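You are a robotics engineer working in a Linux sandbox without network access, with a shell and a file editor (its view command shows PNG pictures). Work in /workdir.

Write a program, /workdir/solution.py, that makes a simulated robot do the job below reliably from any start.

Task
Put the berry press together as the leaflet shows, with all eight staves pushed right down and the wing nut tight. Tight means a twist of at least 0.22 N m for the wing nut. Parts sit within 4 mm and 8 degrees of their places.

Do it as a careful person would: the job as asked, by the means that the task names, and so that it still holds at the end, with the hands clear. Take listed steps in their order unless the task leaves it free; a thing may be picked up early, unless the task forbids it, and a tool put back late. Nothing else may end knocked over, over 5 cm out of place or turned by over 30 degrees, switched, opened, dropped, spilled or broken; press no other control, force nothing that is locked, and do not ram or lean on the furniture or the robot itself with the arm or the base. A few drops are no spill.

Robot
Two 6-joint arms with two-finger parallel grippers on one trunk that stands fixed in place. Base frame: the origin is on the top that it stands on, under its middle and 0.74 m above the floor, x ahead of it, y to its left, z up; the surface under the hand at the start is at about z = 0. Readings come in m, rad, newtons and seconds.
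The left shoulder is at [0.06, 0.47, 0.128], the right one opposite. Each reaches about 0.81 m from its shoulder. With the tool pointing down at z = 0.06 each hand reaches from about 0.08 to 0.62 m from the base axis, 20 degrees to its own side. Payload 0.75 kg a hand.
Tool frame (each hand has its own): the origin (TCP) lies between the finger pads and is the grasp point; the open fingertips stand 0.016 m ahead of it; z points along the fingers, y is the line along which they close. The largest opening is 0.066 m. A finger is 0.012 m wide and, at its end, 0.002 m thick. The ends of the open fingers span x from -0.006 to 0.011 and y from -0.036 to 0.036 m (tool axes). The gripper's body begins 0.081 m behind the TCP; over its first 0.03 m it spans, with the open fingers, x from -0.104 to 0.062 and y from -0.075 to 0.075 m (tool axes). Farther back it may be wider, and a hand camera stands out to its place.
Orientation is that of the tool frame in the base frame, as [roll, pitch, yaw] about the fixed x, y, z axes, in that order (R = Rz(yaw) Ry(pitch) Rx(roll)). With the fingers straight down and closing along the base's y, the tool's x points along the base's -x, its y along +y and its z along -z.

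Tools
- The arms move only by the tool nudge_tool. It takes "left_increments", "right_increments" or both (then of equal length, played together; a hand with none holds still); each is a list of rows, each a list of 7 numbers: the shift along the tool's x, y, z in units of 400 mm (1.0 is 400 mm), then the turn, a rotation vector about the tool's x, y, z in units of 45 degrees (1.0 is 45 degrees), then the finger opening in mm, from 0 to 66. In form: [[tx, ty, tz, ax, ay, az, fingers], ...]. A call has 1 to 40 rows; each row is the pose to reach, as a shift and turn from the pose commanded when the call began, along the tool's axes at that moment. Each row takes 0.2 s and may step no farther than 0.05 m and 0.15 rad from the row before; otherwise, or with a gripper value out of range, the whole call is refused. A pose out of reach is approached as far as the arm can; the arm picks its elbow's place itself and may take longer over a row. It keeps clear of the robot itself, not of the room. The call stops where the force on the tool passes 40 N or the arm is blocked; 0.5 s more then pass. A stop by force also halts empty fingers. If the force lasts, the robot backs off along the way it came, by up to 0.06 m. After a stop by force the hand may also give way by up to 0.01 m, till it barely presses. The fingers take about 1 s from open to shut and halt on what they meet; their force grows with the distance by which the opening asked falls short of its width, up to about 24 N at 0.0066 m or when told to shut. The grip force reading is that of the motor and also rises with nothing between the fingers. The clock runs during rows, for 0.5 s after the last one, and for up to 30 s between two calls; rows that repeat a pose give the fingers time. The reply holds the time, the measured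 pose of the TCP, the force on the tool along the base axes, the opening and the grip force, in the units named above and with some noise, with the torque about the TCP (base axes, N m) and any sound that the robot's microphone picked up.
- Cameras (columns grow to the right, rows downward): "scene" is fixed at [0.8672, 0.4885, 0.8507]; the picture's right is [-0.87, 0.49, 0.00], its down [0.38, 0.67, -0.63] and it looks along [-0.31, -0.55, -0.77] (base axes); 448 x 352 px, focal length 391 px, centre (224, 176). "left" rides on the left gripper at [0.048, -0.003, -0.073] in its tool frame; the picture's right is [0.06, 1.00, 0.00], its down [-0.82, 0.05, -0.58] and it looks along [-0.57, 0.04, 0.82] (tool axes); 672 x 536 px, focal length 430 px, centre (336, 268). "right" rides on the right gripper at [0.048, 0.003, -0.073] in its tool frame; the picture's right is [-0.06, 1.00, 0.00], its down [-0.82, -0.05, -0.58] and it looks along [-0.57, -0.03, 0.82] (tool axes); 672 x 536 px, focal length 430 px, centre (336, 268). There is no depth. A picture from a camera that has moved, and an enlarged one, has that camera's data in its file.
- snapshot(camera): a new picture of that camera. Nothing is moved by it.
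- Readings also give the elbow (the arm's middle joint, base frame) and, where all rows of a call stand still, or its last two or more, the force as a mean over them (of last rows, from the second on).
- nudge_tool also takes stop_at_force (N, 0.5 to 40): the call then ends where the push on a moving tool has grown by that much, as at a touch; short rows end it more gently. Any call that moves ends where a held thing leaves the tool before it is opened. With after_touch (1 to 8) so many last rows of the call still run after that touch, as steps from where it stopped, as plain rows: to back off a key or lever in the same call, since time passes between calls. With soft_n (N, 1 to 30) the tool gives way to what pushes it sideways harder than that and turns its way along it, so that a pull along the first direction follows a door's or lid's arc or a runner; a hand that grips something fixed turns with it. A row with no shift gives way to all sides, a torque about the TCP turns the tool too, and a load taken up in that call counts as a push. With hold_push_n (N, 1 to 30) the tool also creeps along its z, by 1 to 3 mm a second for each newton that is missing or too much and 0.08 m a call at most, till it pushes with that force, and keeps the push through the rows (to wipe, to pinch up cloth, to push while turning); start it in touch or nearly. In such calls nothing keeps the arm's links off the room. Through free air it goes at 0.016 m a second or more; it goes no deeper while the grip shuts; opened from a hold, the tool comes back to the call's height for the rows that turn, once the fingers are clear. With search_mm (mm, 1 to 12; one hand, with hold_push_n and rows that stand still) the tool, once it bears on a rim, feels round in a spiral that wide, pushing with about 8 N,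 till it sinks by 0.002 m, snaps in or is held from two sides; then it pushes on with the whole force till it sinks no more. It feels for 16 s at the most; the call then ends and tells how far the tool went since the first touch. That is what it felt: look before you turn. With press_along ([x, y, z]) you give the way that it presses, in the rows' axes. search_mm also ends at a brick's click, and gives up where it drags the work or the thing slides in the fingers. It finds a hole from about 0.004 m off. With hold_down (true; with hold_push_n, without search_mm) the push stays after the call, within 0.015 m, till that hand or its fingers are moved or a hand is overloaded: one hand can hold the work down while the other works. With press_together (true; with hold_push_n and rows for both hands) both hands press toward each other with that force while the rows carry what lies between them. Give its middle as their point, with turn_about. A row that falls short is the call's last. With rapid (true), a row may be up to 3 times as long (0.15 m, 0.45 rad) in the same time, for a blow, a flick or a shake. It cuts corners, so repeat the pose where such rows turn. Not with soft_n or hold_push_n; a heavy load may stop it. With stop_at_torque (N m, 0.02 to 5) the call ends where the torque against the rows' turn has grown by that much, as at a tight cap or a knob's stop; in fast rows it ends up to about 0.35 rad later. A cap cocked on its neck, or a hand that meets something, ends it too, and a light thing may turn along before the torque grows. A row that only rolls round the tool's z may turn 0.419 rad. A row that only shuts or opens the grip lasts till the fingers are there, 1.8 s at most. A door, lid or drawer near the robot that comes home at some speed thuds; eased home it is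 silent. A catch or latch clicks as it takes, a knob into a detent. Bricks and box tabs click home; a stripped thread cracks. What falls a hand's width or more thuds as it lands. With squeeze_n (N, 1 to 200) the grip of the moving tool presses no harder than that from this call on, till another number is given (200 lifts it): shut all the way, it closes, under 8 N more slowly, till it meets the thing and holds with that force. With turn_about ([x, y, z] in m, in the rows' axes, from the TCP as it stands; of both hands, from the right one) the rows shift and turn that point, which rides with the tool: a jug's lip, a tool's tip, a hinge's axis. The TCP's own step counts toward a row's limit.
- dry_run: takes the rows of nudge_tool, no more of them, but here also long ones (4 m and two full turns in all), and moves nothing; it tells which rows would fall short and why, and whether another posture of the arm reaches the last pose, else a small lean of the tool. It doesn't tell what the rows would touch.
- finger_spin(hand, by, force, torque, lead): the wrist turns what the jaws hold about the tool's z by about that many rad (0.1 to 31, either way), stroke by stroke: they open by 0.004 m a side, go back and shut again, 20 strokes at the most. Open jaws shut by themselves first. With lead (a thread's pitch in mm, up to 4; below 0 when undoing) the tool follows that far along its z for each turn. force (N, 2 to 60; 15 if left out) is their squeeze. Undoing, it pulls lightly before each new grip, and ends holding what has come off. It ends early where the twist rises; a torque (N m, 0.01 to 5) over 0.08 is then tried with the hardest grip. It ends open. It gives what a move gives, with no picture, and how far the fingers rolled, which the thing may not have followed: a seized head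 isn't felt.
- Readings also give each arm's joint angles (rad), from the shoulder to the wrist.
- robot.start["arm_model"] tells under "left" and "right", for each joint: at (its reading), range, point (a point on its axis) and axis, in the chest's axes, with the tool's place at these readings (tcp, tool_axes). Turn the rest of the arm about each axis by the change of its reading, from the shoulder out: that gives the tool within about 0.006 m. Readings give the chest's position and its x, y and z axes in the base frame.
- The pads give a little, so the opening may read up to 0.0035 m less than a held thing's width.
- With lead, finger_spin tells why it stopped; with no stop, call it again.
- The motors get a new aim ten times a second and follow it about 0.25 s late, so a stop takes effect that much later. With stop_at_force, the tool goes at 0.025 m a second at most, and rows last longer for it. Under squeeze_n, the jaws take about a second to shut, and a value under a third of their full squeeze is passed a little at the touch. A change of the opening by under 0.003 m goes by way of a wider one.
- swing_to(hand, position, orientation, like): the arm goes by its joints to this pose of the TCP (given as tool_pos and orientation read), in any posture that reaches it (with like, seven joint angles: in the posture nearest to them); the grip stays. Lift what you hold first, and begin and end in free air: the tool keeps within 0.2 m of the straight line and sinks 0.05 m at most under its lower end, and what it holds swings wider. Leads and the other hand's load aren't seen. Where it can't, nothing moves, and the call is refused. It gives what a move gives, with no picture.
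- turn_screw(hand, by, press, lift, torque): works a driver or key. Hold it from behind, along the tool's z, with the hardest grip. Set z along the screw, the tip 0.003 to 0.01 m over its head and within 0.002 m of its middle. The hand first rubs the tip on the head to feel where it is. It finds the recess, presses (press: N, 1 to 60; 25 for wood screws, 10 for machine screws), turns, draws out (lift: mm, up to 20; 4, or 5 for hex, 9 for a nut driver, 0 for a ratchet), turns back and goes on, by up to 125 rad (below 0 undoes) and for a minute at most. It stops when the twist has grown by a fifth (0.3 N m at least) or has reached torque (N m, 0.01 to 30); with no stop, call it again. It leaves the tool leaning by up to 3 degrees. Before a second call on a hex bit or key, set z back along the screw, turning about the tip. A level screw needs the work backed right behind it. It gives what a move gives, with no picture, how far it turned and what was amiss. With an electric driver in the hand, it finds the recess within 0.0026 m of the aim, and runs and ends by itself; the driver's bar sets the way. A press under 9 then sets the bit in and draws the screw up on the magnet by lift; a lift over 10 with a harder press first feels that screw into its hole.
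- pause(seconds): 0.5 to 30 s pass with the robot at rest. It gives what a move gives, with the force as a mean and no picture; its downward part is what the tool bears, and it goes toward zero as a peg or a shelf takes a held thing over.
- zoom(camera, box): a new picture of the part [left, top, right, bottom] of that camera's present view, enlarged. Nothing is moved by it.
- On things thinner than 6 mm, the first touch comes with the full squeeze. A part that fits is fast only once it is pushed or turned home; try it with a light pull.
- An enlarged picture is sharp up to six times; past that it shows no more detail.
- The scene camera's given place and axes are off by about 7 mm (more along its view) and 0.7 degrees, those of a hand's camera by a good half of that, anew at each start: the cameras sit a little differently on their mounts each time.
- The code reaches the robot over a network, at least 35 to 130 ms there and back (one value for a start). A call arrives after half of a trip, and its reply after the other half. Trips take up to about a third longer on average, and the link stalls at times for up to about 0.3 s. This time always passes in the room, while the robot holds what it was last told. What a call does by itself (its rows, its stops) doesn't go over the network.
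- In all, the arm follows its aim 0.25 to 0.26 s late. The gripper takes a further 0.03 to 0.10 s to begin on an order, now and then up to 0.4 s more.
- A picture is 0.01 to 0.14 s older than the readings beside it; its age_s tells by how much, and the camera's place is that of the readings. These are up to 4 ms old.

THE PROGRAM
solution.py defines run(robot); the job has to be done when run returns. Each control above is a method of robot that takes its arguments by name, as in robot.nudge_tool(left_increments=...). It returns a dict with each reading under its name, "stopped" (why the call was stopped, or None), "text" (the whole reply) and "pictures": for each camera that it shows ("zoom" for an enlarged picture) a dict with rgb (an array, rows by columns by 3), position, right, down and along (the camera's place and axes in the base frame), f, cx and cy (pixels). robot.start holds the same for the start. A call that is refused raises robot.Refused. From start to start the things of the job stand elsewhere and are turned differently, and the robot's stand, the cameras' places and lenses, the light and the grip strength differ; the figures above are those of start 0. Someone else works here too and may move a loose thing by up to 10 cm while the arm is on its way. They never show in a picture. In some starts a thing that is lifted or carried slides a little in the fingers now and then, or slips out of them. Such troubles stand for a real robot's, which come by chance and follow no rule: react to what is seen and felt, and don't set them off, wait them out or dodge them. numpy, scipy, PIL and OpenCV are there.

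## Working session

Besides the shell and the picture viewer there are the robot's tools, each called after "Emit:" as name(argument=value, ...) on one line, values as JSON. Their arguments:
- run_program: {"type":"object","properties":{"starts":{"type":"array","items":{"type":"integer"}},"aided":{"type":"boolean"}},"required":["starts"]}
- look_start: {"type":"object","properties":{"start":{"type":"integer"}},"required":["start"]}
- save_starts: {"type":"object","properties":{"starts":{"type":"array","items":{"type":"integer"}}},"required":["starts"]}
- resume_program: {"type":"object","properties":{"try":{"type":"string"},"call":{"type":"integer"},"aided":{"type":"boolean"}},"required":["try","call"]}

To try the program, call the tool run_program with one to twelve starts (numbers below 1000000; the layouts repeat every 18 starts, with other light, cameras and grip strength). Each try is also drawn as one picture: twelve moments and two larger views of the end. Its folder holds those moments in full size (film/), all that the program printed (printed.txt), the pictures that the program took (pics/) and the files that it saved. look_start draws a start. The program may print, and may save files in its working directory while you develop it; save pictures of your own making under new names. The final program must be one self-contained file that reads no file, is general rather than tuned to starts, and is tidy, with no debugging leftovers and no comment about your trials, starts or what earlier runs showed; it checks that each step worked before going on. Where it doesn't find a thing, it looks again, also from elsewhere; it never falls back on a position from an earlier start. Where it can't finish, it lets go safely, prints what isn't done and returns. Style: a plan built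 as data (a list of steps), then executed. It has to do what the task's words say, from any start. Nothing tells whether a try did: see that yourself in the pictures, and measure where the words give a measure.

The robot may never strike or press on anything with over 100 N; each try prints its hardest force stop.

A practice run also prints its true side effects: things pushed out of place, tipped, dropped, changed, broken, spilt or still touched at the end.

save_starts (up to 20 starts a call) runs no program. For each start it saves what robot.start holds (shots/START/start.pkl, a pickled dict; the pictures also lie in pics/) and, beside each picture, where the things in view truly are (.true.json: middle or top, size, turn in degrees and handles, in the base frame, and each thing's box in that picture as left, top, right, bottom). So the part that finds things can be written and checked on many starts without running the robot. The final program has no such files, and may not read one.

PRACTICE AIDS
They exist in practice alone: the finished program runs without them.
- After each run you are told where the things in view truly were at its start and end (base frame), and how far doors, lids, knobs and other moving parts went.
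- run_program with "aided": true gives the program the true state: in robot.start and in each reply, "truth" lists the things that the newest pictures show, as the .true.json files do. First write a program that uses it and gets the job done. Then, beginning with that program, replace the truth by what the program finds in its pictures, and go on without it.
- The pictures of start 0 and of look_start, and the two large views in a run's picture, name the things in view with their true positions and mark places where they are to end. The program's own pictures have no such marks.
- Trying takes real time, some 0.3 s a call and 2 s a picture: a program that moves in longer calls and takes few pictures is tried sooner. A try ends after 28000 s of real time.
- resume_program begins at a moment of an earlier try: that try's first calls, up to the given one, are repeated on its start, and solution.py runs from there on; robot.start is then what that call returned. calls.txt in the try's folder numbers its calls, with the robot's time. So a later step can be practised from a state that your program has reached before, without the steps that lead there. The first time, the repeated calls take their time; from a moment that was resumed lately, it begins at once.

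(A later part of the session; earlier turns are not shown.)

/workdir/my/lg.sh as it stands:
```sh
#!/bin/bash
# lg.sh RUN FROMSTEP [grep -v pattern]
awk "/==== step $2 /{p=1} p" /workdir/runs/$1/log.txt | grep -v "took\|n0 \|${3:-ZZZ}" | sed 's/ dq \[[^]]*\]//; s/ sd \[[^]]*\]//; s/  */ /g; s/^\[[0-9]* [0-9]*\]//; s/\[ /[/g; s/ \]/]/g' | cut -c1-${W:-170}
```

Emit:
run_program(starts=[42,46,48,21,22,23,26,29], aided=false)

```text
start 42: the program ran to its end; ended at 1125 s after 488 calls; force stops 1, the hardest at 40 N; side effects: none; picture: runs/019_start42/film.png
truly, at the start (base frame, m): press pan middle [0.52, -0.047, 0.1], turned -92.0 degrees; stave cage middle [0.476, -0.253, 0.044], turned -18.0 degrees; oak stave middle [0.525, 0.105, 0.02], turned 161.0 degrees; oak stave middle [0.525, 0.167, 0.02], turned 161.0 degrees; oak stave middle [0.525, 0.229, 0.02], turned 161.0 degrees; oak stave middle [0.525, 0.291, 0.02], turned 161.0 degrees; oak stave middle [0.405, 0.105, 0.02], turned 161.0 degrees; oak stave middle [0.405, 0.167, 0.02], turned 161.0 degrees; oak stave middle [0.405, 0.229, 0.02], turned 161.0 degrees; oak stave middle [0.405, 0.291, 0.02], turned 161.0 degrees; drain tube middle [0.611, -0.397, 0.039], turned -86.0 degrees; pressing plate middle [0.465, -0.494, 0.024], turned -29.0 degrees; pressing block middle [0.625, -0.28, 0.022], turned 31.0 degrees; pressing block middle [0.664, -0.035, 0.022], turned -116.0 degrees; thrust collar middle [0.356, -0.018, 0.019], turned -75.0 degrees; wing nut middle [0.62, 0.195, 0.028], turned 90.0 degrees
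truly, at the end (base frame, m): press pan middle [0.417, -0.357, 0.1], turned -107.0 degrees; stave cage middle [0.428, -0.359, 0.074], turned -107.0 degrees; oak stave middle [0.473, -0.335, 0.084], turned -153.0 degrees; oak stave middle [0.477, -0.374, 0.084], turned 162.0 degrees; oak stave middle [0.451, -0.404, 0.084], turned -63.0 degrees; oak stave middle [0.384, -0.382, 0.084], turned -153.0 degrees; oak stave middle [0.413, -0.407, 0.084], turned -108.0 degrees; oak stave middle [0.38, -0.344, 0.084], turned -17.0 degrees; oak stave middle [0.405, -0.314, 0.084], turned -63.0 degrees; oak stave middle [0.443, -0.311, 0.084], turned -108.0 degrees; pressing plate middle [0.428, -0.359, 0.111], turned 58.0 degrees; pressing block middle [0.428, -0.359, 0.136], turned -107.0 degrees; pressing block middle [0.665, -0.036, 0.022], turned -117.0 degrees; thrust collar middle [0.356, -0.018, 0.019], turned -75.0 degrees; wing nut middle [0.62, 0.195, 0.028], turned 90.0 degrees; berry press leaflet middle [0.208, -0.174, 0.133], turned 91.0 degrees
bring the pan within reach: the cage slipped out of the fingers
bring the pan within reach: the left arm was stopped: stopped in row 22 (left hand): the force on the tool passed its limit at 40 N (the readings are from after the stop); the commanded pose is now the measured one
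bring the pan within reach: the pan is not where it was
fit the upper block: the left arm cannot reach [0.63 0.03 0.03]
fit the upper block: the left arm cannot reach [0.63 0.03 0.03]
fit the upper block: the left arm cannot reach [0.63 0.03 0.03]
fit the upper block: the left arm cannot reach [0.63 0.03 0.03]
fit the upper block: the left arm cannot reach [0.63 0.03 0.03]
fit the upper block: the left arm cannot reach [0.63 0.03 0.03]
fit the upper block: the left arm cannot reach [0.63 0.03 0.03]
fit the upper block: the left arm cannot reach [0.63 0.03 0.03]
GAVE UP at fit the upper block
calls 488 sim 1125 s real 2101 s cpu 300 s

start 46: the program ran to its end; ended at 1284 s after 510 calls; force stops 0; side effects: none; picture: runs/019_start46/film.png
truly, at the start (base frame, m): press pan middle [0.388, -0.071, 0.1], turned 6.0 degrees; stave cage middle [0.375, -0.245, 0.044], turned 4.0 degrees; oak stave middle [0.473, 0.107, 0.02], turned 5.0 degrees; oak stave middle [0.471, 0.169, 0.02], turned 5.0 degrees; oak stave middle [0.47, 0.231, 0.02], turned 5.0 degrees; oak stave middle [0.469, 0.293, 0.02], turned 5.0 degrees; oak stave middle [0.353, 0.105, 0.02], turned 5.0 degrees; oak stave middle [0.351, 0.167, 0.02], turned 5.0 degrees; oak stave middle [0.35, 0.229, 0.02], turned 5.0 degrees; oak stave middle [0.349, 0.291, 0.02], turned 5.0 degrees; drain tube middle [0.323, -0.368, 0.039], turned -164.0 degrees; pressing plate middle [0.571, -0.422, 0.031], turned -175.0 degrees; pressing block middle [0.352, -0.476, 0.018], turned 135.0 degrees; pressing block middle [0.587, -0.215, 0.022], turned -43.0 degrees; thrust collar middle [0.604, -0.125, 0.019], turned 24.0 degrees; wing nut middle [0.566, 0.199, 0.028], turned 91.0 degrees
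truly, at the end (base frame, m): press pan middle [0.384, -0.235, 0.1], turned 12.0 degrees; stave cage middle [0.381, -0.223, 0.074], turned 11.0 degrees; oak stave middle [0.423, -0.252, 0.084], turned -34.0 degrees; oak stave middle [0.391, -0.273, 0.084], turned -79.0 degrees; oak stave middle [0.353, -0.265, 0.084], turned -124.0 degrees; oak stave middle [0.331, -0.233, 0.084], turned 11.0 degrees; oak stave middle [0.371, -0.174, 0.084], turned -79.0 degrees; oak stave middle [0.409, -0.182, 0.084], turned 55.0 degrees; oak stave middle [0.431, -0.214, 0.084], turned 11.0 degrees; drain tube middle [0.382, -0.225, 0.069], turned -151.0 degrees; pressing plate middle [0.38, -0.224, 0.111], turned -147.0 degrees; pressing block middle [0.38, -0.223, 0.136], turned -168.0 degrees; pressing block middle [0.381, -0.223, 0.152], turned -78.0 degrees; thrust collar middle [0.381, -0.224, 0.165], turned 24.0 degrees; wing nut middle [0.381, -0.224, 0.184], turned 136.0 degrees; berry press leaflet middle [0.162, -0.157, 0.133], turned 88.0 degrees
bring the pan within reach: the cage is not where it was
calls 510 sim 1284 s real 2614 s cpu 346 s

start 48: the program ran to its end; ended at 1182 s after 490 calls; force stops 0; side effects: none; picture: runs/019_start48/film.png
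truly, at the start (base frame, m): press pan middle [0.474, -0.033, 0.1], turned -20.0 degrees; stave cage middle [0.455, -0.251, 0.044], turned 91.0 degrees; oak stave middle [0.529, 0.11, 0.02], turned 1.0 degrees; oak stave middle [0.528, 0.172, 0.02], turned 1.0 degrees; oak stave middle [0.526, 0.234, 0.02], turned 1.0 degrees; oak stave middle [0.525, 0.296, 0.02], turned 1.0 degrees; oak stave middle [0.409, 0.108, 0.02], turned 1.0 degrees; oak stave middle [0.408, 0.17, 0.02], turned 1.0 degrees; oak stave middle [0.407, 0.232, 0.02], turned 1.0 degrees; oak stave middle [0.405, 0.294, 0.02], turned 1.0 degrees; drain tube middle [0.522, -0.447, 0.039], turned 54.0 degrees; pressing plate middle [0.415, -0.49, 0.025], turned -23.0 degrees; pressing block middle [0.569, -0.267, 0.022], turned -119.0 degrees; pressing block middle [0.683, -0.291, 0.022], turned -148.0 degrees; thrust collar middle [0.639, -0.147, 0.019], turned 150.0 degrees; wing nut middle [0.622, 0.202, 0.028], turned 91.0 degrees
truly, at the end (base frame, m): press pan middle [0.436, -0.267, 0.1], turned -18.0 degrees; stave cage middle [0.439, -0.255, 0.074], turned 163.0 degrees; oak stave middle [0.416, -0.21, 0.084], turned 118.0 degrees; oak stave middle [0.455, -0.206, 0.084], turned -107.0 degrees; oak stave middle [0.484, -0.231, 0.084], turned -152.0 degrees; oak stave middle [0.464, -0.3, 0.084], turned 118.0 degrees; oak stave middle [0.488, -0.27, 0.084], turned 163.0 degrees; oak stave middle [0.425, -0.303, 0.084], turned -107.0 degrees; oak stave middle [0.395, -0.278, 0.084], turned -152.0 degrees; drain tube middle [0.439, -0.255, 0.069], turned 88.0 degrees; pressing plate middle [0.439, -0.255, 0.111], turned 109.0 degrees; pressing block middle [0.439, -0.255, 0.136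], turned -19.0 degrees; pressing block middle [0.439, -0.255, 0.152], turned -108.0 degrees; thrust collar middle [0.439, -0.255, 0.165], turned 117.0 degrees; wing nut middle [0.439, -0.256, 0.184], turned 167.0 degrees; berry press leaflet middle [0.216, -0.126, 0.133], turned 95.0 degrees
calls 490 sim 1182 s real 2413 s cpu 293 s

start 21: the program ran to its end; ended at 1174 s after 484 calls; force stops 0; side effects: none; picture: runs/019_start21/film.png
truly, at the start (base frame, m): press pan middle [0.489, -0.051, 0.1], turned 92.0 degrees; stave cage middle [0.479, -0.31, 0.044], turned 92.0 degrees; oak stave middle [0.513, 0.104, 0.02], turned 6.0 degrees; oak stave middle [0.512, 0.166, 0.02], turned 6.0 degrees; oak stave middle [0.51, 0.228, 0.02], turned 6.0 degrees; oak stave middle [0.509, 0.29, 0.02], turned 6.0 degrees; oak stave middle [0.393, 0.101, 0.02], turned 6.0 degrees; oak stave middle [0.392, 0.163, 0.02], turned 6.0 degrees; oak stave middle [0.39, 0.225, 0.02], turned 6.0 degrees; oak stave middle [0.389, 0.287, 0.02], turned 6.0 degrees; drain tube middle [0.605, -0.437, 0.039], turned -178.0 degrees; pressing plate middle [0.413, -0.491, 0.025], turned -35.0 degrees; pressing block middle [0.609, -0.277, 0.022], turned 8.0 degrees; pressing block middle [0.534, -0.48, 0.015], turned 4.0 degrees; thrust collar middle [0.631, 0.273, 0.019], turned -23.0 degrees; wing nut middle [0.606, 0.197, 0.028], turned 92.0 degrees
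truly, at the end (base frame, m): press pan middle [0.461, -0.224, 0.1], turned 100.0 degrees; stave cage middle [0.449, -0.226, 0.074], turned 99.0 degrees; oak stave middle [0.479, -0.185, 0.084], turned -126.0 degrees; oak stave middle [0.498, -0.218, 0.084], turned -171.0 degrees; oak stave middle [0.489, -0.256, 0.084], turned 144.0 degrees; oak stave middle [0.418, -0.267, 0.084], turned -126.0 degrees; oak stave middle [0.456, -0.276, 0.084], turned 99.0 degrees; oak stave middle [0.398, -0.233, 0.084], turned -171.0 degrees; oak stave middle [0.408, -0.196, 0.084], turned 144.0 degrees; oak stave middle [0.441, -0.176, 0.084], turned -81.0 degrees; drain tube middle [0.45, -0.226, 0.069], turned -142.0 degrees; pressing plate middle [0.45, -0.225, 0.111], turned -132.0 degrees; pressing block middle [0.45, -0.225, 0.152], turned 10.0 degrees; pressing block middle [0.449, -0.226, 0.136], turned 99.0 degrees; thrust collar middle [0.449, -0.225, 0.165], turned -90.0 degrees; wing nut middle [0.449, -0.226, 0.184], turned 174.0 degrees
calls 484 sim 1174 s real 2416 s cpu 296 s

start 22: the program ran to its end; ended at 1157 s after 492 calls; force stops 0; side effects: none; picture: runs/019_start22/film.png
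truly, at the start (base frame, m): press pan middle [0.496, -0.05, 0.1], turned 90.0 degrees; stave cage middle [0.445, -0.255, 0.044], turned 90.0 degrees; oak stave middle [0.525, 0.105, 0.02], turned 2.0 degrees; oak stave middle [0.525, 0.167, 0.02], turned 2.0 degrees; oak stave middle [0.525, 0.229, 0.02], turned 2.0 degrees; oak stave middle [0.525, 0.291, 0.02], turned 2.0 degrees; oak stave middle [0.405, 0.105, 0.02], turned 2.0 degrees; oak stave middle [0.405, 0.167, 0.02], turned 2.0 degrees; oak stave middle [0.405, 0.229, 0.02], turned 2.0 degrees; oak stave middle [0.405, 0.291, 0.02], turned 2.0 degrees; drain tube middle [0.307, -0.369, 0.013], turned 90.0 degrees; pressing plate middle [0.553, -0.428, 0.031], turned -35.0 degrees; pressing block middle [0.645, -0.286, 0.022], turned 64.0 degrees; pressing block middle [0.675, 0.059, 0.022], turned -50.0 degrees; thrust collar middle [0.359, -0.073, 0.019], turned -56.0 degrees; wing nut middle [0.62, 0.195, 0.028], turned 90.0 degrees
truly, at the end (base frame, m): press pan middle [0.468, -0.206, 0.1], turned 123.0 degrees; stave cage middle [0.459, -0.212, 0.074], turned 122.0 degrees; oak stave middle [0.47, -0.162, 0.084], turned -103.0 degrees; oak stave middle [0.502, -0.184, 0.084], turned -148.0 degrees; oak stave middle [0.509, -0.223, 0.084], turned 167.0 degrees; oak stave middle [0.448, -0.261, 0.084], turned -102.0 degrees; oak stave middle [0.486, -0.254, 0.084], turned -57.0 degrees; oak stave middle [0.417, -0.239, 0.084], turned -148.0 degrees; oak stave middle [0.41, -0.201, 0.084], turned 168.0 degrees; oak stave middle [0.432, -0.169, 0.084], turned -58.0 degrees; pressing plate middle [0.459, -0.211, 0.111], turned -4.0 degrees; pressing block middle [0.459, -0.211, 0.136], turned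 123.0 degrees; pressing block middle [0.459, -0.211, 0.152], turned -148.0 degrees; thrust collar middle [0.459, -0.212, 0.165], turned -68.0 degrees; wing nut middle [0.459, -0.212, 0.184], turned 144.0 degrees
fit the wing nut: the wing nut slipped out of the fingers
calls 492 sim 1157 s real 2358 s cpu 289 s

start 23: the program ran to its end; ended at 1372 s after 569 calls; force stops 0; side effects: none; picture: runs/019_start23/film.png
truly, at the start (base frame, m): press pan middle [0.449, 0.093, 0.1], turned 3.0 degrees; stave cage middle [0.472, -0.091, 0.044], turned -179.0 degrees; oak stave middle [0.52, 0.218, 0.02], turned -3.0 degrees; oak stave middle [0.519, 0.28, 0.02], turned -3.0 degrees; oak stave middle [0.518, 0.342, 0.02], turned -3.0 degrees; oak stave middle [0.517, 0.404, 0.02], turned -3.0 degrees; oak stave middle [0.4, 0.216, 0.02], turned -3.0 degrees; oak stave middle [0.399, 0.278, 0.02], turned -3.0 degrees; oak stave middle [0.398, 0.34, 0.02], turned -3.0 degrees; oak stave middle [0.397, 0.402, 0.02], turned -3.0 degrees; drain tube middle [0.633, -0.049, 0.039], turned -72.0 degrees; pressing plate middle [0.59, -0.255, 0.031], turned -119.0 degrees; pressing block middle [0.468, -0.381, 0.015], turned -141.0 degrees; pressing block middle [0.414, -0.208, 0.022], turned 5.0 degrees; thrust collar middle [0.622, 0.03, 0.019], turned 130.0 degrees; wing nut middle [0.613, 0.309, 0.028], turned 91.0 degrees
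truly, at the end (base frame, m): press pan middle [0.427, -0.234, 0.1], turned 5.0 degrees; stave cage middle [0.425, -0.222, 0.074], turned -176.0 degrees; oak stave middle [0.429, -0.272, 0.084], turned 94.0 degrees; oak stave middle [0.392, -0.26, 0.084], turned -131.0 degrees; oak stave middle [0.375, -0.226, 0.084], turned -176.0 degrees; oak stave middle [0.387, -0.189, 0.084], turned 139.0 degrees; oak stave middle [0.422, -0.171, 0.084], turned 94.0 degrees; oak stave middle [0.458, -0.184, 0.084], turned -131.0 degrees; oak stave middle [0.476, -0.218, 0.084], turned -176.0 degrees; oak stave middle [0.463, -0.255, 0.084], turned 139.0 degrees; drain tube middle [0.426, -0.222, 0.069], turned -152.0 degrees; pressing plate middle [0.426, -0.221, 0.111], turned -116.0 degrees; pressing block middle [0.427, -0.221, 0.152], turned -89.0 degrees; pressing block middle [0.426, -0.221, 0.136], turned 4.0 degrees; thrust collar middle [0.426, -0.222, 0.165], turned 88.0 degrees; wing nut middle [0.426, -0.222, 0.184], turned -7.0 degrees
bring the pan within reach: the cage is not where it was
fit stave 1: the stave slipped out of the fingers
fit the drain tube: the drain tube slipped out of the fingers
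fit the wing nut: the wing nut slipped out of the fingers
calls 569 sim 1372 s real 2646 s cpu 314 s

start 26: the program ran to its end; ended at 1674 s after 696 calls; force stops 0; side effects: none; picture: runs/019_start26/film.png
truly, at the start (base frame, m): press pan middle [0.475, 0.075, 0.1], turned -73.0 degrees; stave cage middle [0.439, -0.154, 0.044], turned 90.0 degrees; oak stave middle [0.52, 0.206, 0.02], turned -7.0 degrees; oak stave middle [0.52, 0.268, 0.02], turned -7.0 degrees; oak stave middle [0.52, 0.33, 0.02], turned -7.0 degrees; oak stave middle [0.52, 0.392, 0.02], turned -7.0 degrees; oak stave middle [0.4, 0.206, 0.02], turned -7.0 degrees; oak stave middle [0.4, 0.268, 0.02], turned -7.0 degrees; oak stave middle [0.4, 0.33, 0.02], turned -7.0 degrees; oak stave middle [0.4, 0.392, 0.02], turned -7.0 degrees; drain tube middle [0.473, -0.379, 0.025], turned 1.0 degrees; pressing plate middle [0.37, -0.354, 0.031], turned 18.0 degrees; pressing block middle [0.584, -0.343, 0.022], turned 154.0 degrees; pressing block middle [0.651, -0.035, 0.022], turned -166.0 degrees; thrust collar middle [0.598, 0.448, 0.019], turned -70.0 degrees; wing nut middle [0.615, 0.296, 0.028], turned 90.0 degrees
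truly, at the end (base frame, m): press pan middle [0.447, -0.235, 0.1], turned -78.0 degrees; stave cage middle [0.458, -0.232, 0.074], turned -76.0 degrees; oak stave middle [0.433, -0.275, 0.084], turned -121.0 degrees; oak stave middle [0.41, -0.244, 0.084], turned -166.0 degrees; oak stave middle [0.415, -0.207, 0.084], turned 149.0 degrees; oak stave middle [0.484, -0.189, 0.084], turned -121.0 degrees; oak stave middle [0.446, -0.183, 0.084], turned 105.0 degrees; oak stave middle [0.507, -0.22, 0.084], turned 13.0 degrees; oak stave middle [0.471, -0.281, 0.084], turned 104.0 degrees; drain tube middle [0.458, -0.231, 0.069], turned 121.0 degrees; pressing plate middle [0.458, -0.232, 0.111], turned 9.0 degrees; pressing block middle [0.458, -0.231, 0.136], turned 73.0 degrees; pressing block middle [0.458, -0.231, 0.152], turned 139.0 degrees; thrust collar middle [0.46, -0.232, 0.165], turned -7.0 degrees; wing nut middle [0.459, -0.232, 0.184], turned 57.0 degrees
fit stave 4: the fingers missed the stave, shutting to 0 mm
fit the drain tube: the drain tube does not go in
tighten the wing nut: the fingers missed the wing nut, shutting to 32 mm
tighten the wing nut: the fingers missed the wing nut, shutting to 32 mm
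tighten the wing nut: the fingers missed the wing nut, shutting to 32 mm
tighten the wing nut: the fingers missed the wing nut, shutting to 32 mm
tighten the wing nut: the fingers missed the wing nut, shutting to 32 mm
tighten the wing nut: the fingers missed the wing nut, shutting to 32 mm
calls 696 sim 1674 s real 3561 s cpu 324 s

start 29: the program ran to its end; ended at 1016 s after 462 calls; force stops 0; side effects: none; picture: runs/019_start29/film.png
truly, at the start (base frame, m): press pan middle [0.508, 0.034, 0.1], turned -178.0 degrees; stave cage middle [0.591, -0.428, 0.041], turned 18.0 degrees; oak stave middle [0.575, 0.155, 0.02], turned -1.0 degrees; oak stave middle [0.575, 0.217, 0.02], turned -1.0 degrees; oak stave middle [0.575, 0.279, 0.02], turned -1.0 degrees; oak stave middle [0.575, 0.341, 0.02], turned -1.0 degrees; oak stave middle [0.455, 0.155, 0.02], turned -1.0 degrees; oak stave middle [0.455, 0.217, 0.02], turned -1.0 degrees; oak stave middle [0.455, 0.279, 0.02], turned -1.0 degrees; oak stave middle [0.455, 0.341, 0.02], turned -1.0 degrees; drain tube middle [0.463, -0.425, 0.025], turned 130.0 degrees; pressing plate middle [0.724, -0.2, 0.031], turned -32.0 degrees; pressing block middle [0.366, -0.298, 0.008], turned 82.0 degrees; pressing block middle [0.522, -0.131, 0.022], turned -117.0 degrees; thrust collar middle [0.753, 0.282, 0.005], turned 145.0 degrees; wing nut middle [0.67, 0.245, 0.028], turned 90.0 degrees
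truly, at the end (base frame, m): press pan middle [0.479, -0.248, 0.1], turned -176.0 degrees; stave cage middle [0.48, -0.259, 0.074], turned 4.0 degrees; oak stave middle [0.517, -0.292, 0.084], turned -41.0 degrees; oak stave middle [0.446, -0.297, 0.084], turned -131.0 degrees; oak stave middle [0.429, -0.262, 0.084], turned -176.0 degrees; oak stave middle [0.442, -0.225, 0.084], turned -41.0 degrees; oak stave middle [0.476, -0.209, 0.084], turned -87.0 degrees; oak stave middle [0.53, -0.256, 0.084], turned -176.0 degrees; oak stave middle [0.513, -0.221, 0.084], turned -132.0 degrees; pressing plate middle [0.48, -0.258, 0.111], turned 80.0 degrees; pressing block middle [0.481, -0.258, 0.136], turned 4.0 degrees; pressing block middle [0.48, -0.259, 0.152], turned -86.0 degrees; thrust collar middle [0.753, 0.282, 0.005], turned 145.0 degrees; wing nut middle [0.67, 0.245, 0.028], turned 90.0 degrees
fit stave 1: the left fingers met something on their way in
fit the thrust collar: the thrust collar lies otherwise than it seemed
fit the thrust collar: neither hand can get at the thrust collar
fit the thrust collar: neither hand can get at the thrust collar
fit the thrust collar: neither hand can get at the thrust collar
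fit the thrust collar: neither hand can get at the thrust collar
fit the thrust collar: neither hand can get at the thrust collar
fit the thrust collar: neither hand can get at the thrust collar
fit the thrust collar: neither hand can get at the thrust collar
GAVE UP at fit the thrust collar
calls 462 sim 1016 s real 2017 s cpu 282 s
```

```bash
cd /workdir && W=150 my/lg.sh 019_start26 13 'see#\|nudge_tool' | grep -v "^ [rl] [0-9]* rows" | head -120 | tr '\n' ';' | sed 's/; /;/g' | fold -w 4000
```

```text
 ==== step 13 fit the lower block;is_seated pressing block;search ;search ;pick right pressing block ;shut_on right pressing block ;line_up pressing block ;PUSH pressing block 0 True rise -0.0;let_go right pan;is_seated pressing block;SEAT pressing block beside 0.3 above -0.4 tilt 0.9 turned 1.0;==== step 14 fit the upper block;is_seated pressing block;search ;search ;relay pressing block right;pick right pressing block ;shut_on right pressing block ;put_down right ;let_go right ;search ;pick right pressing block ;shut_on right pressing block ;line_up pressing block ;PUSH pressing block 0 True rise -0.2;let_go right pan;is_seated pressing block;SEAT pressing block beside 0.8 above -0.4 tilt 0.6 turned 0.6;==== step 15 fit the thrust collar;is_seated thrust collar;search ;search ;relay thrust collar right;pick left thrust collar ;shut_on left thrust collar ;put_down left ;let_go left ;search ;pick right thrust collar ;shut_on right thrust collar ;line_up thrust collar ;PUSH thrust collar 0 True rise 0.6;let_go right pan;is_seated thrust collar;SEAT thrust collar beside 0.9 above 0.5 tilt 0.2 turned 0.2;==== step 16 fit the wing nut;is_seated wing nut;search ;search ;relay wing nut right;pick left wing nut ;shut_on left wing nut ;put_down left ;let_go left ;search ;pick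 right wing nut ;shut_on right wing nut ;line_up wing nut ;TWIST 5.61 q5 2.791 lag 0.008 [8.8 4.8 -4.9 -0.11 -0.18 0.1] z 202.2;THREAD True rise 9.2;PUSH wing nut 0 True rise 9.2;let_go right pan;is_seated wing nut;SEAT wing nut beside 0.6 above 8.8 tilt 0.3 turned 47.1;==== step 17 tighten the wing nut;grip_nut wing nut;shut_on right wing nut ;TWIST 3.66 q5 2.793 lag 0.005 [8.5 4.8 5.3 -0.08 0.14 0.06] z 202.9;NUT rise 8.4 twist 0.00;grip_nut wing nut;shut_on right wing nut ;TWIST 5.58 q5 2.791 lag 0.009 [8.5 3.8 0.2 -0.01 0.05 0.04] z 196.3;NUT rise 7.3 twist 0.00;grip_nut wing nut;shut_on right wing nut ;TWIST 3.99 q5 2.785 lag 0.011 [6.4 3.6 0. -0.03 -0.01 0.05] z 195.9;NUT rise 6.4 twist 0.00;grip_nut wing nut;shut_on right wing nut ;TWIST 5.59 q5 2.791 lag 0.008 [7.4 3.5 -0.4 0.11 0.07 0.03] z 196.5;NUT rise 4.8 twist 0.00;grip_nut wing nut;shut_on right wing nut ;TWIST 3.98 q5 2.782 lag 0.011 [8.2 4.9 -0.4 0.08 0.09 0.06] z 195.8;NUT rise 3.8 twist 0.00;grip_nut wing nut;shut_on right wing nut ;TWIST 5.59 q5 2.787 lag 0.011 [12.9 6.7 4.1 -0.08 0.43 0.04] z 194.0;NUT rise 2.1 twist 0.00;grip_nut wing nut;shut_on right wing nut ;PRINT tighten the wing nut: the fingers missed the wing nut, shutting to 32 mm;recover;grip_nut wing nut;shut_on right wing nut ;PRINT tighten the wing nut: the fingers missed the wing nut, shutting to 32 mm;recover;grip_nut wing nut;shut_on right wing nut ;PRINT tighten the wing nut: the fingers missed the wing nut, shutting to 32 mm;recover;grip_nut wing nut;shut_on right wing nut ;PRINT tighten the wing nut: the fingers missed the wing nut, shutting to 32 mm;recover;grip_nut wing nut;shut_on right wing nut ;PRINT tighten the wing nut: the fingers missed the wing nut, shutting to 32 mm;recover;grip_nut wing nut;shut_on right wing nut ;PRINT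 tighten the wing nut: the fingers missed the wing nut, shutting to 32 mm;recover;grip_nut wing nut;shut_on right wing nut ;TWIST 3.98 q5 0.294 lag 0.002 [-2.5 -1.6 -0.2 0.1 -0.14 -0.12] z 193.7;TWIST 0.02 q5 0.291 lag 0.027 [-4.1 -3.3 1.2 0.21 -0.22 0.06] z 193.8;TWIST 0.02 q5 0.308 lag 0.032 [-4.7 -3.3 0. 0.23 -0.26 0.19] z 193.8;TWIST 0.02 q5 0.327 lag 0.035 [-7. -5.5 0.1 0.19 -0.25 0.14] z 193.8;TWIST 0.02 q5 0.348 lag 0.036 [-6.6 -4.5 0.7 0.26 -0.3 0.12] z 193.9;
```

```bash
cd /workdir && W=150 my/lg.sh 019_start42 14 | head -14; echo; W=150 my/lg.sh 019_start29 15 | head -24; echo;  W=150 my/lg.sh 019_start42 1 | head -64 | grep -v "s>"
```

```text
 ==== step 14 fit the upper block
 is_seated pressing block
 search 
 search 
 relay pressing block right
 rake pressing block
 r 23 rows at [309. -500. 280.] err [-1. -0.4 2.4] 0.6° w37.2
 l 24 rows at [629. 12. 88.] err [-0.9 1.4 -3.8] 0.4° w29.5
 see#334 l>block 0.89 n232 [-0.9 -1.9 -0.8] [-0. -0.2 0.2]
 l 10 rows at [655. -11. 54.] err [-0.3 0.7 -3.9] 0.7° w0.0
 l 27 rows at [614. -18. 60.] err [-1.9 0.8 -10.1] 0.9° w0.0
 l 3 rows at [602. -9. 74.] err [-1.1 -0.5 -7.4] 0.7° w0.0
 see#335 l>block 0.33 n251 [25.6 11. 3.3] [-0.7 -2.5 0.9]
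 search 

 ==== step 15 fit the thrust collar
 is_seated thrust collar
 search 
 search 
 relay thrust collar right
 r 20 rows at [308. -500. 280.] err [-2.6 -0.3 1.8] 0.6° w37.2
 pick left thrust collar 
 l 21 rows at [718. 283. 63.] err [-0.7 0.4 -0.6] 0.4° w41.8
 see#339 l>collar 0.61 n182 [2.5 -1.1 1.2] [-0.3 0.1 0.1]
 PRINT fit the thrust collar: the thrust collar lies otherwise than it seemed
 recover
 l 21 rows at [310. 500. 278.] err [-0.2 0.3 -0.5] 0.3° w41.8
 see#340 s>collar 0.94 n169 [-2. 1.6 1.7] [-0.6 0.4 0.1]
 see#341 s>nut 0.81 n203 [0. -0.3 -0.4] [0.3 -0.3 -0.1]
 is_seated thrust collar
 search 
 search 
 relay thrust collar right
 rake thrust collar
 PRINT fit the thrust collar: neither hand can get at the thrust collar
 recover
 see#342 s>collar 0.94 n169 [-2. 1.6 1.7] [-0.6 0.4 0.1]
 see#343 s>nut 0.81 n203 [0. -0.2 -0.3] [0.3 -0.3 -0.1]
 is_seated thrust collar

 ==== step 1 bring the pan within reach
 search 
 search 
 relay cage right
 pick right cage 
 r 23 rows at [428. -273. 137.] err [0.1 0.3 0.5] 0.3° w35.9
 see#33 r>collar 0.87 n113 [-4.8 2.3 3.6] [1.2 0.5 0.2]
 see#34 r>cage 0.77 n425 [-0.5 -0. 0.8] [0.2 -0.5 0.1]
 r 9 rows at [427. -272. 81.] err [0.8 -0.3 -0.4] 0.2° w35.9
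 shut_on right cage 
 r 5 rows at [426. -272. 120.] err [-0.3 -0.8 -6.8] 1.0° w17.5
 put_down right 
 nudge_tool {} | stopped in row 9 (right hand): the held thing left the tool; the commanded pose is now the measured one | ["right joints allow a turn
 PRINT bring the pan within reach: the cage slipped out of the fingers
 recover
 r 21 rows at [310. -499. 278.] err [0.5 1. -0.2] 0.1° w11.9
 search 
 search 
 relay cage right
 pick right cage 
 r 14 rows at [441. -366. 137.] err [-0.7 -1.5 0.4] 0.3° w35.9
 see#50 r>plate 0.79 n346 [-0.6 1.9 -0.9] [-0.1 0.1 0.2]
 see#51 r>tube 0.78 n176 [-0.6 0.1 0.] [0.1 0.2 -0.4]
 see#52 r>cage 0.77 n393 [0. -0. -0.3] [0.1 0.1 0.2]
 r 9 rows at [442. -363. 81.] err [-0.3 0.9 0.] 0.3° w35.9
 shut_on right cage 
 r 5 rows at [442. -363. 122.] err [-0.7 0.7 -4.2] 0.8° w18.1
 put_down right 
 r 26 rows at [576. -579. 90.] err [-0.4 0.4 -4.4] 0.4° w18.1
 see#53 r>cage 0.74 n242 [0.6 -0.6 0.2] [0.4 0.4 -0.3]
 see#54 r>cage 0.73 n244 [0.6 -0.7 0.1] [0.3 0.4 -0.3]
 r 5 rows at [575. -580. 72.] err [-0.3 -0.8 -0.7] 0.4° w18.1
 let_go right 
 r 6 rows at [576. -580. 126.] err [0.5 -1. -1.7] 0.5° w32.9
 see#55 r>cage 0.77 n410 [-0.8 -1.5 -0.8] [0.3 0.1 -0.1]
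 search 
 relay pressing plate right
 pick right pressing plate 
 r 14 rows at [465. -501. 100.] err [0.8 -0.3 1.5] 0.3° w49.6
 see#56 r>plate 0.75 n334 [1. 1.5 -0.1] [0.3 0.1 0.6]
 r 9 rows at [466. -496. 43.] err [-0.2 -0.2 0.3] 0.3° w49.6
 shut_on right pressing plate 
 r 5 rows at [465. -496. 86.] err [-0.5 0.7 -1.9] 0.3° w30.9
 put_down right 
 r 16 rows at [448. -529. 64.] err [0.8 -0.6 -0.2] 0.2° w30.9
 see#57 r>cage 0.65 n358 [0.5 -0.6 -0.7] [-0. 0.1 0.1]
 see#58 r>plate 0.82 n305 [-0.3 0.1 -0.3] [-0.1 0.1 0.]
 see#59 r>plate 0.83 n305 [-0.3 0.1 -0.3] [-0.1 0.1 0.]
 r 6 rows at [447. -526. 38.] err [0. 2.1 1.2] 0.5° w30.9
```

```bash
cd /workdir && awk '/NUT rise 3.8/{p=1} p' runs/019_start26/log.txt | grep -v "took\|nudge_tool {'stop_at_torque': 0.2} | None" | sed 's/ dq \[[^]]*\]//; s/ sd \[[^]]*\]//; s/  */ /g; s/^\[[0-9]* [0-9]*\]//; s/\[ /[/g; s/ \]/]/g' | cut -c1-120 > /tmp/l.txt; head -32 /tmp/l.txt; echo ...; tail -52 /tmp/l.txt | grep -v "^ r 2 rows"; ls runs/019_start26/film
```

```text
 NUT rise 3.8 twist 0.00
 grip_nut wing nut
 r 18 rows at [459. -230. 233.] err [0.2 1.3 -3.3] 1.2° w39.2
 r 8 rows at [458. -228. 196.] err [-0.1 -0.3 0.6] 0.9° w39.2
 shut_on right wing nut 
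 r 3 rows at [458. -228. 196.] err [-0.7 -0.2 2.6] 0.8° w23.4
 r 46 rows at [459. -230. 194.] err [-0.9 0. 0.7] 0.6° w23.4
 TWIST 5.59 q5 2.787 lag 0.011 [12.9 6.7 4.1 -0.08 0.43 0.04] z 194.0
 r 5 rows at [461. -229. 232.] err [1.1 1. -3.5] 0.6° w40.2
 see#501 r>pan+14 0.56 n1466 [0.2 0.5 -0.] [0. -0. -0.1]
 see#502 r>pan+14 0.57 n1467 [0.2 0.5 -0.2] [0. -0. -0.3]
 see#503 r>pan 0.54 n73 [0.1 0.8 0.7] [0.1 -0. 0.]
 see#504 r>cage+8 0.51 n838 [-0.1 -0.3 -1.2] [-0. 0. -0.1]
 see#505 r>block 0.66 n186 [0.1 -0. -0.1] [0.1 -0.1 -0.1]
 see#506 r>collar 0.55 n75 [0.2 0.1 0.3] [0.1 0.1 0.]
 see#507 r>nut 0.61 n255 [-0.3 -0.4 0.1] [0.2 -0.4 5.6]
 see#508 r>nut 0.61 n255 [-0.3 -0.4 0.1] [0.2 -0.4 5.6]
 NUT rise 2.1 twist 0.00
 grip_nut wing nut
 r 14 rows at [460. -228. 232.] err [0.8 1.8 -3.3] 1.1° w40.2
 r 8 rows at [460. -225. 193.] err [-0.5 0.5 -0.4] 0.9° w40.2
 shut_on right wing nut 
 r 6 rows at [461. -224. 244.] err [0.3 1.2 -4.5] 1.2° w40.0
 PRINT tighten the wing nut: the fingers missed the wing nut, shutting to 32 mm
 recover
 r 21 rows at [309. -500. 280.] err [-0.9 -0.2 1.9] 0.4° w40.0
 grip_nut wing nut
 r 21 rows at [461. -225. 231.] err [0.2 0.9 -3.] 0.2° w40.0
 r 8 rows at [460. -225. 194.] err [-0.4 0.8 0.1] 0.2° w40.0
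 shut_on right wing nut 
 r 6 rows at [460. -225. 245.] err [0. 1.1 -3.9] 0.5° w39.9
 PRINT tighten the wing nut: the fingers missed the wing nut, shutting to 32 mm
...
 TWIST 0.02 q5 0.369 lag 0.037 [-7.1 -4.5 0.7 0.25 -0.31 0.15] z 193.9
 TWIST 0.02 q5 0.388 lag 0.040 [-7.2 -5.1 0.3 0.24 -0.29 0.17] z 193.9
 TWIST 0.02 q5 0.416 lag 0.034 [4.4 2.2 3.3 -0.2 0.16 0.15] z 193.8
 TWIST 0.02 q5 0.433 lag 0.038 [4. 2.6 4.1 -0.24 0.2 0.14] z 193.8
 TWIST 0.02 q5 0.452 lag 0.041 [5.1 2.3 3.9 -0.24 0.19 0.14] z 193.8
 r 5 rows at [466. -226. 225.] err [2.1 1. -10.4] 1.5° w39.3
 see#509 r>pan+14 0.43 n1345 [0.7 0.3 -0.1] [0. 0. -0.]
 see#510 r>pan+14 0.45 n1350 [0.7 0.3 -0.1] [-0. 0. -0.4]
 see#511 r>pan+14 0.45 n1353 [0.8 0.3 -0.1] [-0. 0. -0.5]
 see#512 r>pan 0.69 n44 [0.1 0.3 0.1] [0. -0. -0.]
 see#513 r>cage+8 0.46 n839 [0.3 0.1 -0.1] [0. 0. -0.]
 see#514 r>block 0.11 n131 [-0. 0. 0.1] [-0. 0. 0.]
 see#515 r>collar 0.68 n73 [0.8 -0.2 -0.2] [0.2 0.1 -0.]
 see#516 r>nut 0.59 n250 [-0.1 -0. -0.6] [-0. -0. 1.1]
 see#517 r>nut 0.59 n250 [-0.1 -0. -0.7] [-0. -0. 1.1]
 NUT rise 1.5 twist 0.19
 grip_nut wing nut
 r 36 rows at [459. -227. 234.] err [-0.1 0.9 0.7] 0.2° w39.3
 r 8 rows at [459. -227. 194.] err [-0.1 0.5 0.8] 0.3° w39.3
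 shut_on right wing nut 
 r 3 rows at [459. -228. 194.] err [0.3 -0. 3.] 0.5° w23.3
 nudge_tool {'stop_at_torque': 0.2} | stopped in row 24 (right hand): the torque grew by the amount asked; the commanded
 r 112 rows at [460. -229. 194.] err [0.2 -0. 2.6] 26.9° w23.6
 TWIST 5.50 q5 2.329 lag 0.003 [-1.2 -1.6 -0.4 0.03 0.07 -0.05] z 193.6
 TWIST 0.02 q5 2.327 lag 0.026 [-3.9 -3.3 -0.1 0.11 -0.12 0.14] z 193.6
 TWIST 0.02 q5 2.327 lag 0.048 [-0.9 -1.3 0.9 0.12 0.06 0.34] z 193.6
 TWIST 0.02 q5 2.328 lag 0.070 [0.1 -2.6 0. 0.2 0.04 0.6] z 193.6
 r 5 rows at [462. -228. 225.] err [2.8 0.8 -10.5] 1.3° w39.3
 see#518 r>pan+14 0.37 n1468 [-0. 0.1 -0.2] [0. 0. -0.]
 see#519 r>pan+14 0.38 n1460 [-0.1 0.3 0.2] [0. 0. -0.7]
 see#520 r>pan+14 0.38 n1475 [0.1 -0.4 -0.4] [0. 0. -0.6]
 see#521 r>pan 0.53 n107 [-0.1 0.6 0.4] [0.1 -0. 0.]
 see#522 r>cage+8 0.46 n828 [0.1 -0.3 -0.7] [0. 0. -0.]
 see#523 r>block 0.12 n189 [0.1 0.1 0.2] [-0. 0. -0.]
 see#524 r>collar 0.32 n78 [0.5 -0.7 0.2] [0.3 0.2 -0.1]
 see#525 r>nut 0.58 n256 [-0.2 -0.5 -0.6] [0. -0.1 4.]
 see#526 r>nut 0.58 n252 [-0.3 -0.5 -0.6] [0.1 -0.1 4.]
 NUT rise 0.9 twist 0.60
 ==== step 18 take the hands away
 r 22 rows at [309. -499. 280.] err [-1.2 0.9 2.1] 0.4° w39.3
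 ==== end
 left offsets [0.49 0.13 0.31 -2.73 0.63 0.32] [1.65 2.97 4.34] [0.02 -0.23] mount [5.69 -3.16 1.52] trim [-1.75 2.72 0.
 right offsets [0.51 -0.27 0.64 0.6 -1.96 0.94] [-1.59 -0.92 8.3] [0.13 -0.49] mount [9.85 -0.55 -0.76] trim [-0.1 5.25 
 PRINT calls 696 sim 1674 s real 3561 s cpu 324 s
00_0s.png
01_68s.png
02_126s.png
03_191s.png
04_276s.png
05_396s.png
06_552s.png
07_774s.png
08_1065s.png
09_1252s.png
10_1462s.png
11_1674s.png
```

```bash
cd /workdir && sed -n 1,70p src/i_*.py | sed -n 4,66p; grep -n "def nut_shape" -A16 src/c_parts.py; grep -n "FINGER_TIP\|PAD_MIDDLE" src/[bc]*.py; grep -n "^COLLAR\|^NUT\|^BLOCK" src/c_parts.py; cd my; python3 sv.py 019_start26 505 507 514 516 523 525
```

```text
STAND_OFF = 55 * MM
STEEPEST = 57 * DEG
TIP_HEIGHT = 1.8 * MM


@dataclass
class Pinch:
    centre: np.ndarray        # where the pads meet the thing, in its frame
    across: np.ndarray        # the line along which they close
    width: float
    depth: float              # how far the fingertips go past the centre
    give: float               # how much higher they may stay, to keep off the table
    skews: tuple = (0,)       # turns against its faces that the squeeze will put right
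    cost: float = 0.0
    pad: float = PAD_MIDDLE

    def directions(self):
        """The ways in which the fingers may point."""
        first = EY if abs(self.across[2]) > 0.5 else EZ
        return np.outer(np.cos(PITCHES), first) + np.outer(np.sin(PITCHES), cross(self.across, first))


def pinch(centre, across, width, depth, give, **more):
    return Pinch(np.array(centre, float) * MM, np.asarray(across, float), width * MM, depth * MM, give * MM, **more)


RADII = np.c_[circle(1), np.zeros(24)]
PITCHES = (np.array([0, 7.5, 15, 22.5, 30, 34, 38, 45, 52, 56, 60, 67.5, 75, 82.5]) + np.c_[0:360:90].astype(float)).ravel() * DEG
SKEWS = tuple(np.array([0, 14, -14, 28, -28]) * DEG)
PINCHES = {
    CAGE: [pinch(50.5 * u + 25 * EZ, u, 18.3, 3.5, 0) for u in RADII[::3] if abs(u[0]) < 0.9],
    STAVE: [pinch(z * EZ, across, width, 4, 4, skews=SKEWS[:3]) for z in (-20, 20) for across, width in ((EY, 28), (EX, 11))],
    TUBE: [pinch(z * EZ, u, 26, 5, 2) for z in (-21, 21) for u in RADII[:12]],
    PLATE: [pinch(10 * EZ, u, 32, 7, 2) for u in RADII[:12]],
    BLOCK: [pinch(x * EX, EY, 30, 5, 6, skews=SKEWS, cost=abs(x) / 30) for x in (0, -16, 16, -27, 27)]
    + [pinch((x, y, 0), EZ, 16, 4, 0, skews=SKEWS, cost=0.3) for x in (-16, 16) for y in (-7, 7)],
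    COLLAR: [pinch((0, 0, 0), u, 34, 5, 5) for u in RADII[:12]] + [pinch(12 * u, EZ, 10, 4, 0, cost=1) for u in RADII[::2]],
    NUT: [pinch((0, 0, 1), u, 26, 7, 3, cost=abs(u[0]), pad=2 * MM) for u in RADII[4:9]],
}
STAVE_ENDS = {end: pinch(end * 33 * EZ, EX, 11, 7, 0) for end in (-1, 1)}
NUT_WINGS = [pinch((x, 0, 9), EY, 6.5, 5, 0) for x in (-21, 21)]
NUT_BODY = pinch((0, 0, 3.5), EY, 26, 7, 0, pad=2 * MM)
SPINDLE = pinch(104 * EZ, EY, 11.8, 10, 0)
TOPPLES = {BLOCK: 45 * DEG, COLLAR: 45 * DEG, STAVE: 45 * DEG, PLATE: 25 * DEG, TUBE: 8 * DEG, NUT: 10 * DEG}


@dataclass
class Grasp:
    pinch: Pinch
    tool: np.ndarray          # the tool's pose in the thing's frame as the fingers shut
    held: np.ndarray          # the same once they have squared it
    opening: float
    cost: float = 0.0


def tool_at(spot, z, y):
    """The tool's pose in a thing's frame for a pinch, pointing along z and closing along y."""
    x = cross(y, z)
    return pose(spot.centre + z * (spot.depth - FINGER_TIP) - x * spot.pad, np.c_[x, y, z])


def slant(kind, held):
93:def nut_shape():
94-    s = Shape()
95-    s.cylinder(13 * MM, -9 * MM, 9 * MM)
96-    s.bore(6.3 * MM, -9 * MM, 9 * MM)
97-    wing = np.array([[11, -6], [26, -0.6], [28.5, 17.3], [21, 18.9], [11, 8.6]]) * MM
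98-    for k in range(2):
99-        s.prism(wing, -3.25 * MM, 3.25 * MM, turn(EZ, k * np.pi) @ turn(EX, np.pi / 2))
100-    return s.done()
101-
102-
103-def press_shape():
104-    """The room that the finished press takes up, however it is turned."""
105-    s = Shape(8 * MM)
106-    for radius, low, high in ((84, 0, 88), (60, 88, 108), (40, 108, 160), (8, 160, 172)):
107-        s.solid(circle(radius * MM), low * MM, high * MM)
108-    return s.done()
109-
src/c_parts.py:9:FINGER_TIP = 16 * MM
src/c_parts.py:10:PAD_MIDDLE = 3 * MM
src/c_parts.py:131:        x = PAD_MIDDLE + (5.8 * MM + 0.205 * back if front else -5.8 * MM - 0.345 * back)
src/c_parts.py:132:        return np.array([x, side * (min(1.2 * MM + 0.4 * back, 27 * MM) if outer else 0.087 * back), FINGER_TIP - back])
192:BLOCK = Kind("pressing block", block_shape(), 2, True, [UPRIGHT, Y_UP], ((-0.4, 0.22, -0.07), (0.7, 0.15, 0.17)),
194:COLLAR = Kind("thrust collar", ring_shape(17 * MM, 10 * MM, 7.8 * MM), 0, True, [UPRIGHT],
196:NUT = Kind("wing nut", nut_shape(), 2, False, [UPRIGHT], ((-1.4, -0.21, -0.42), (0.7, 0.2, 0.2)))
```

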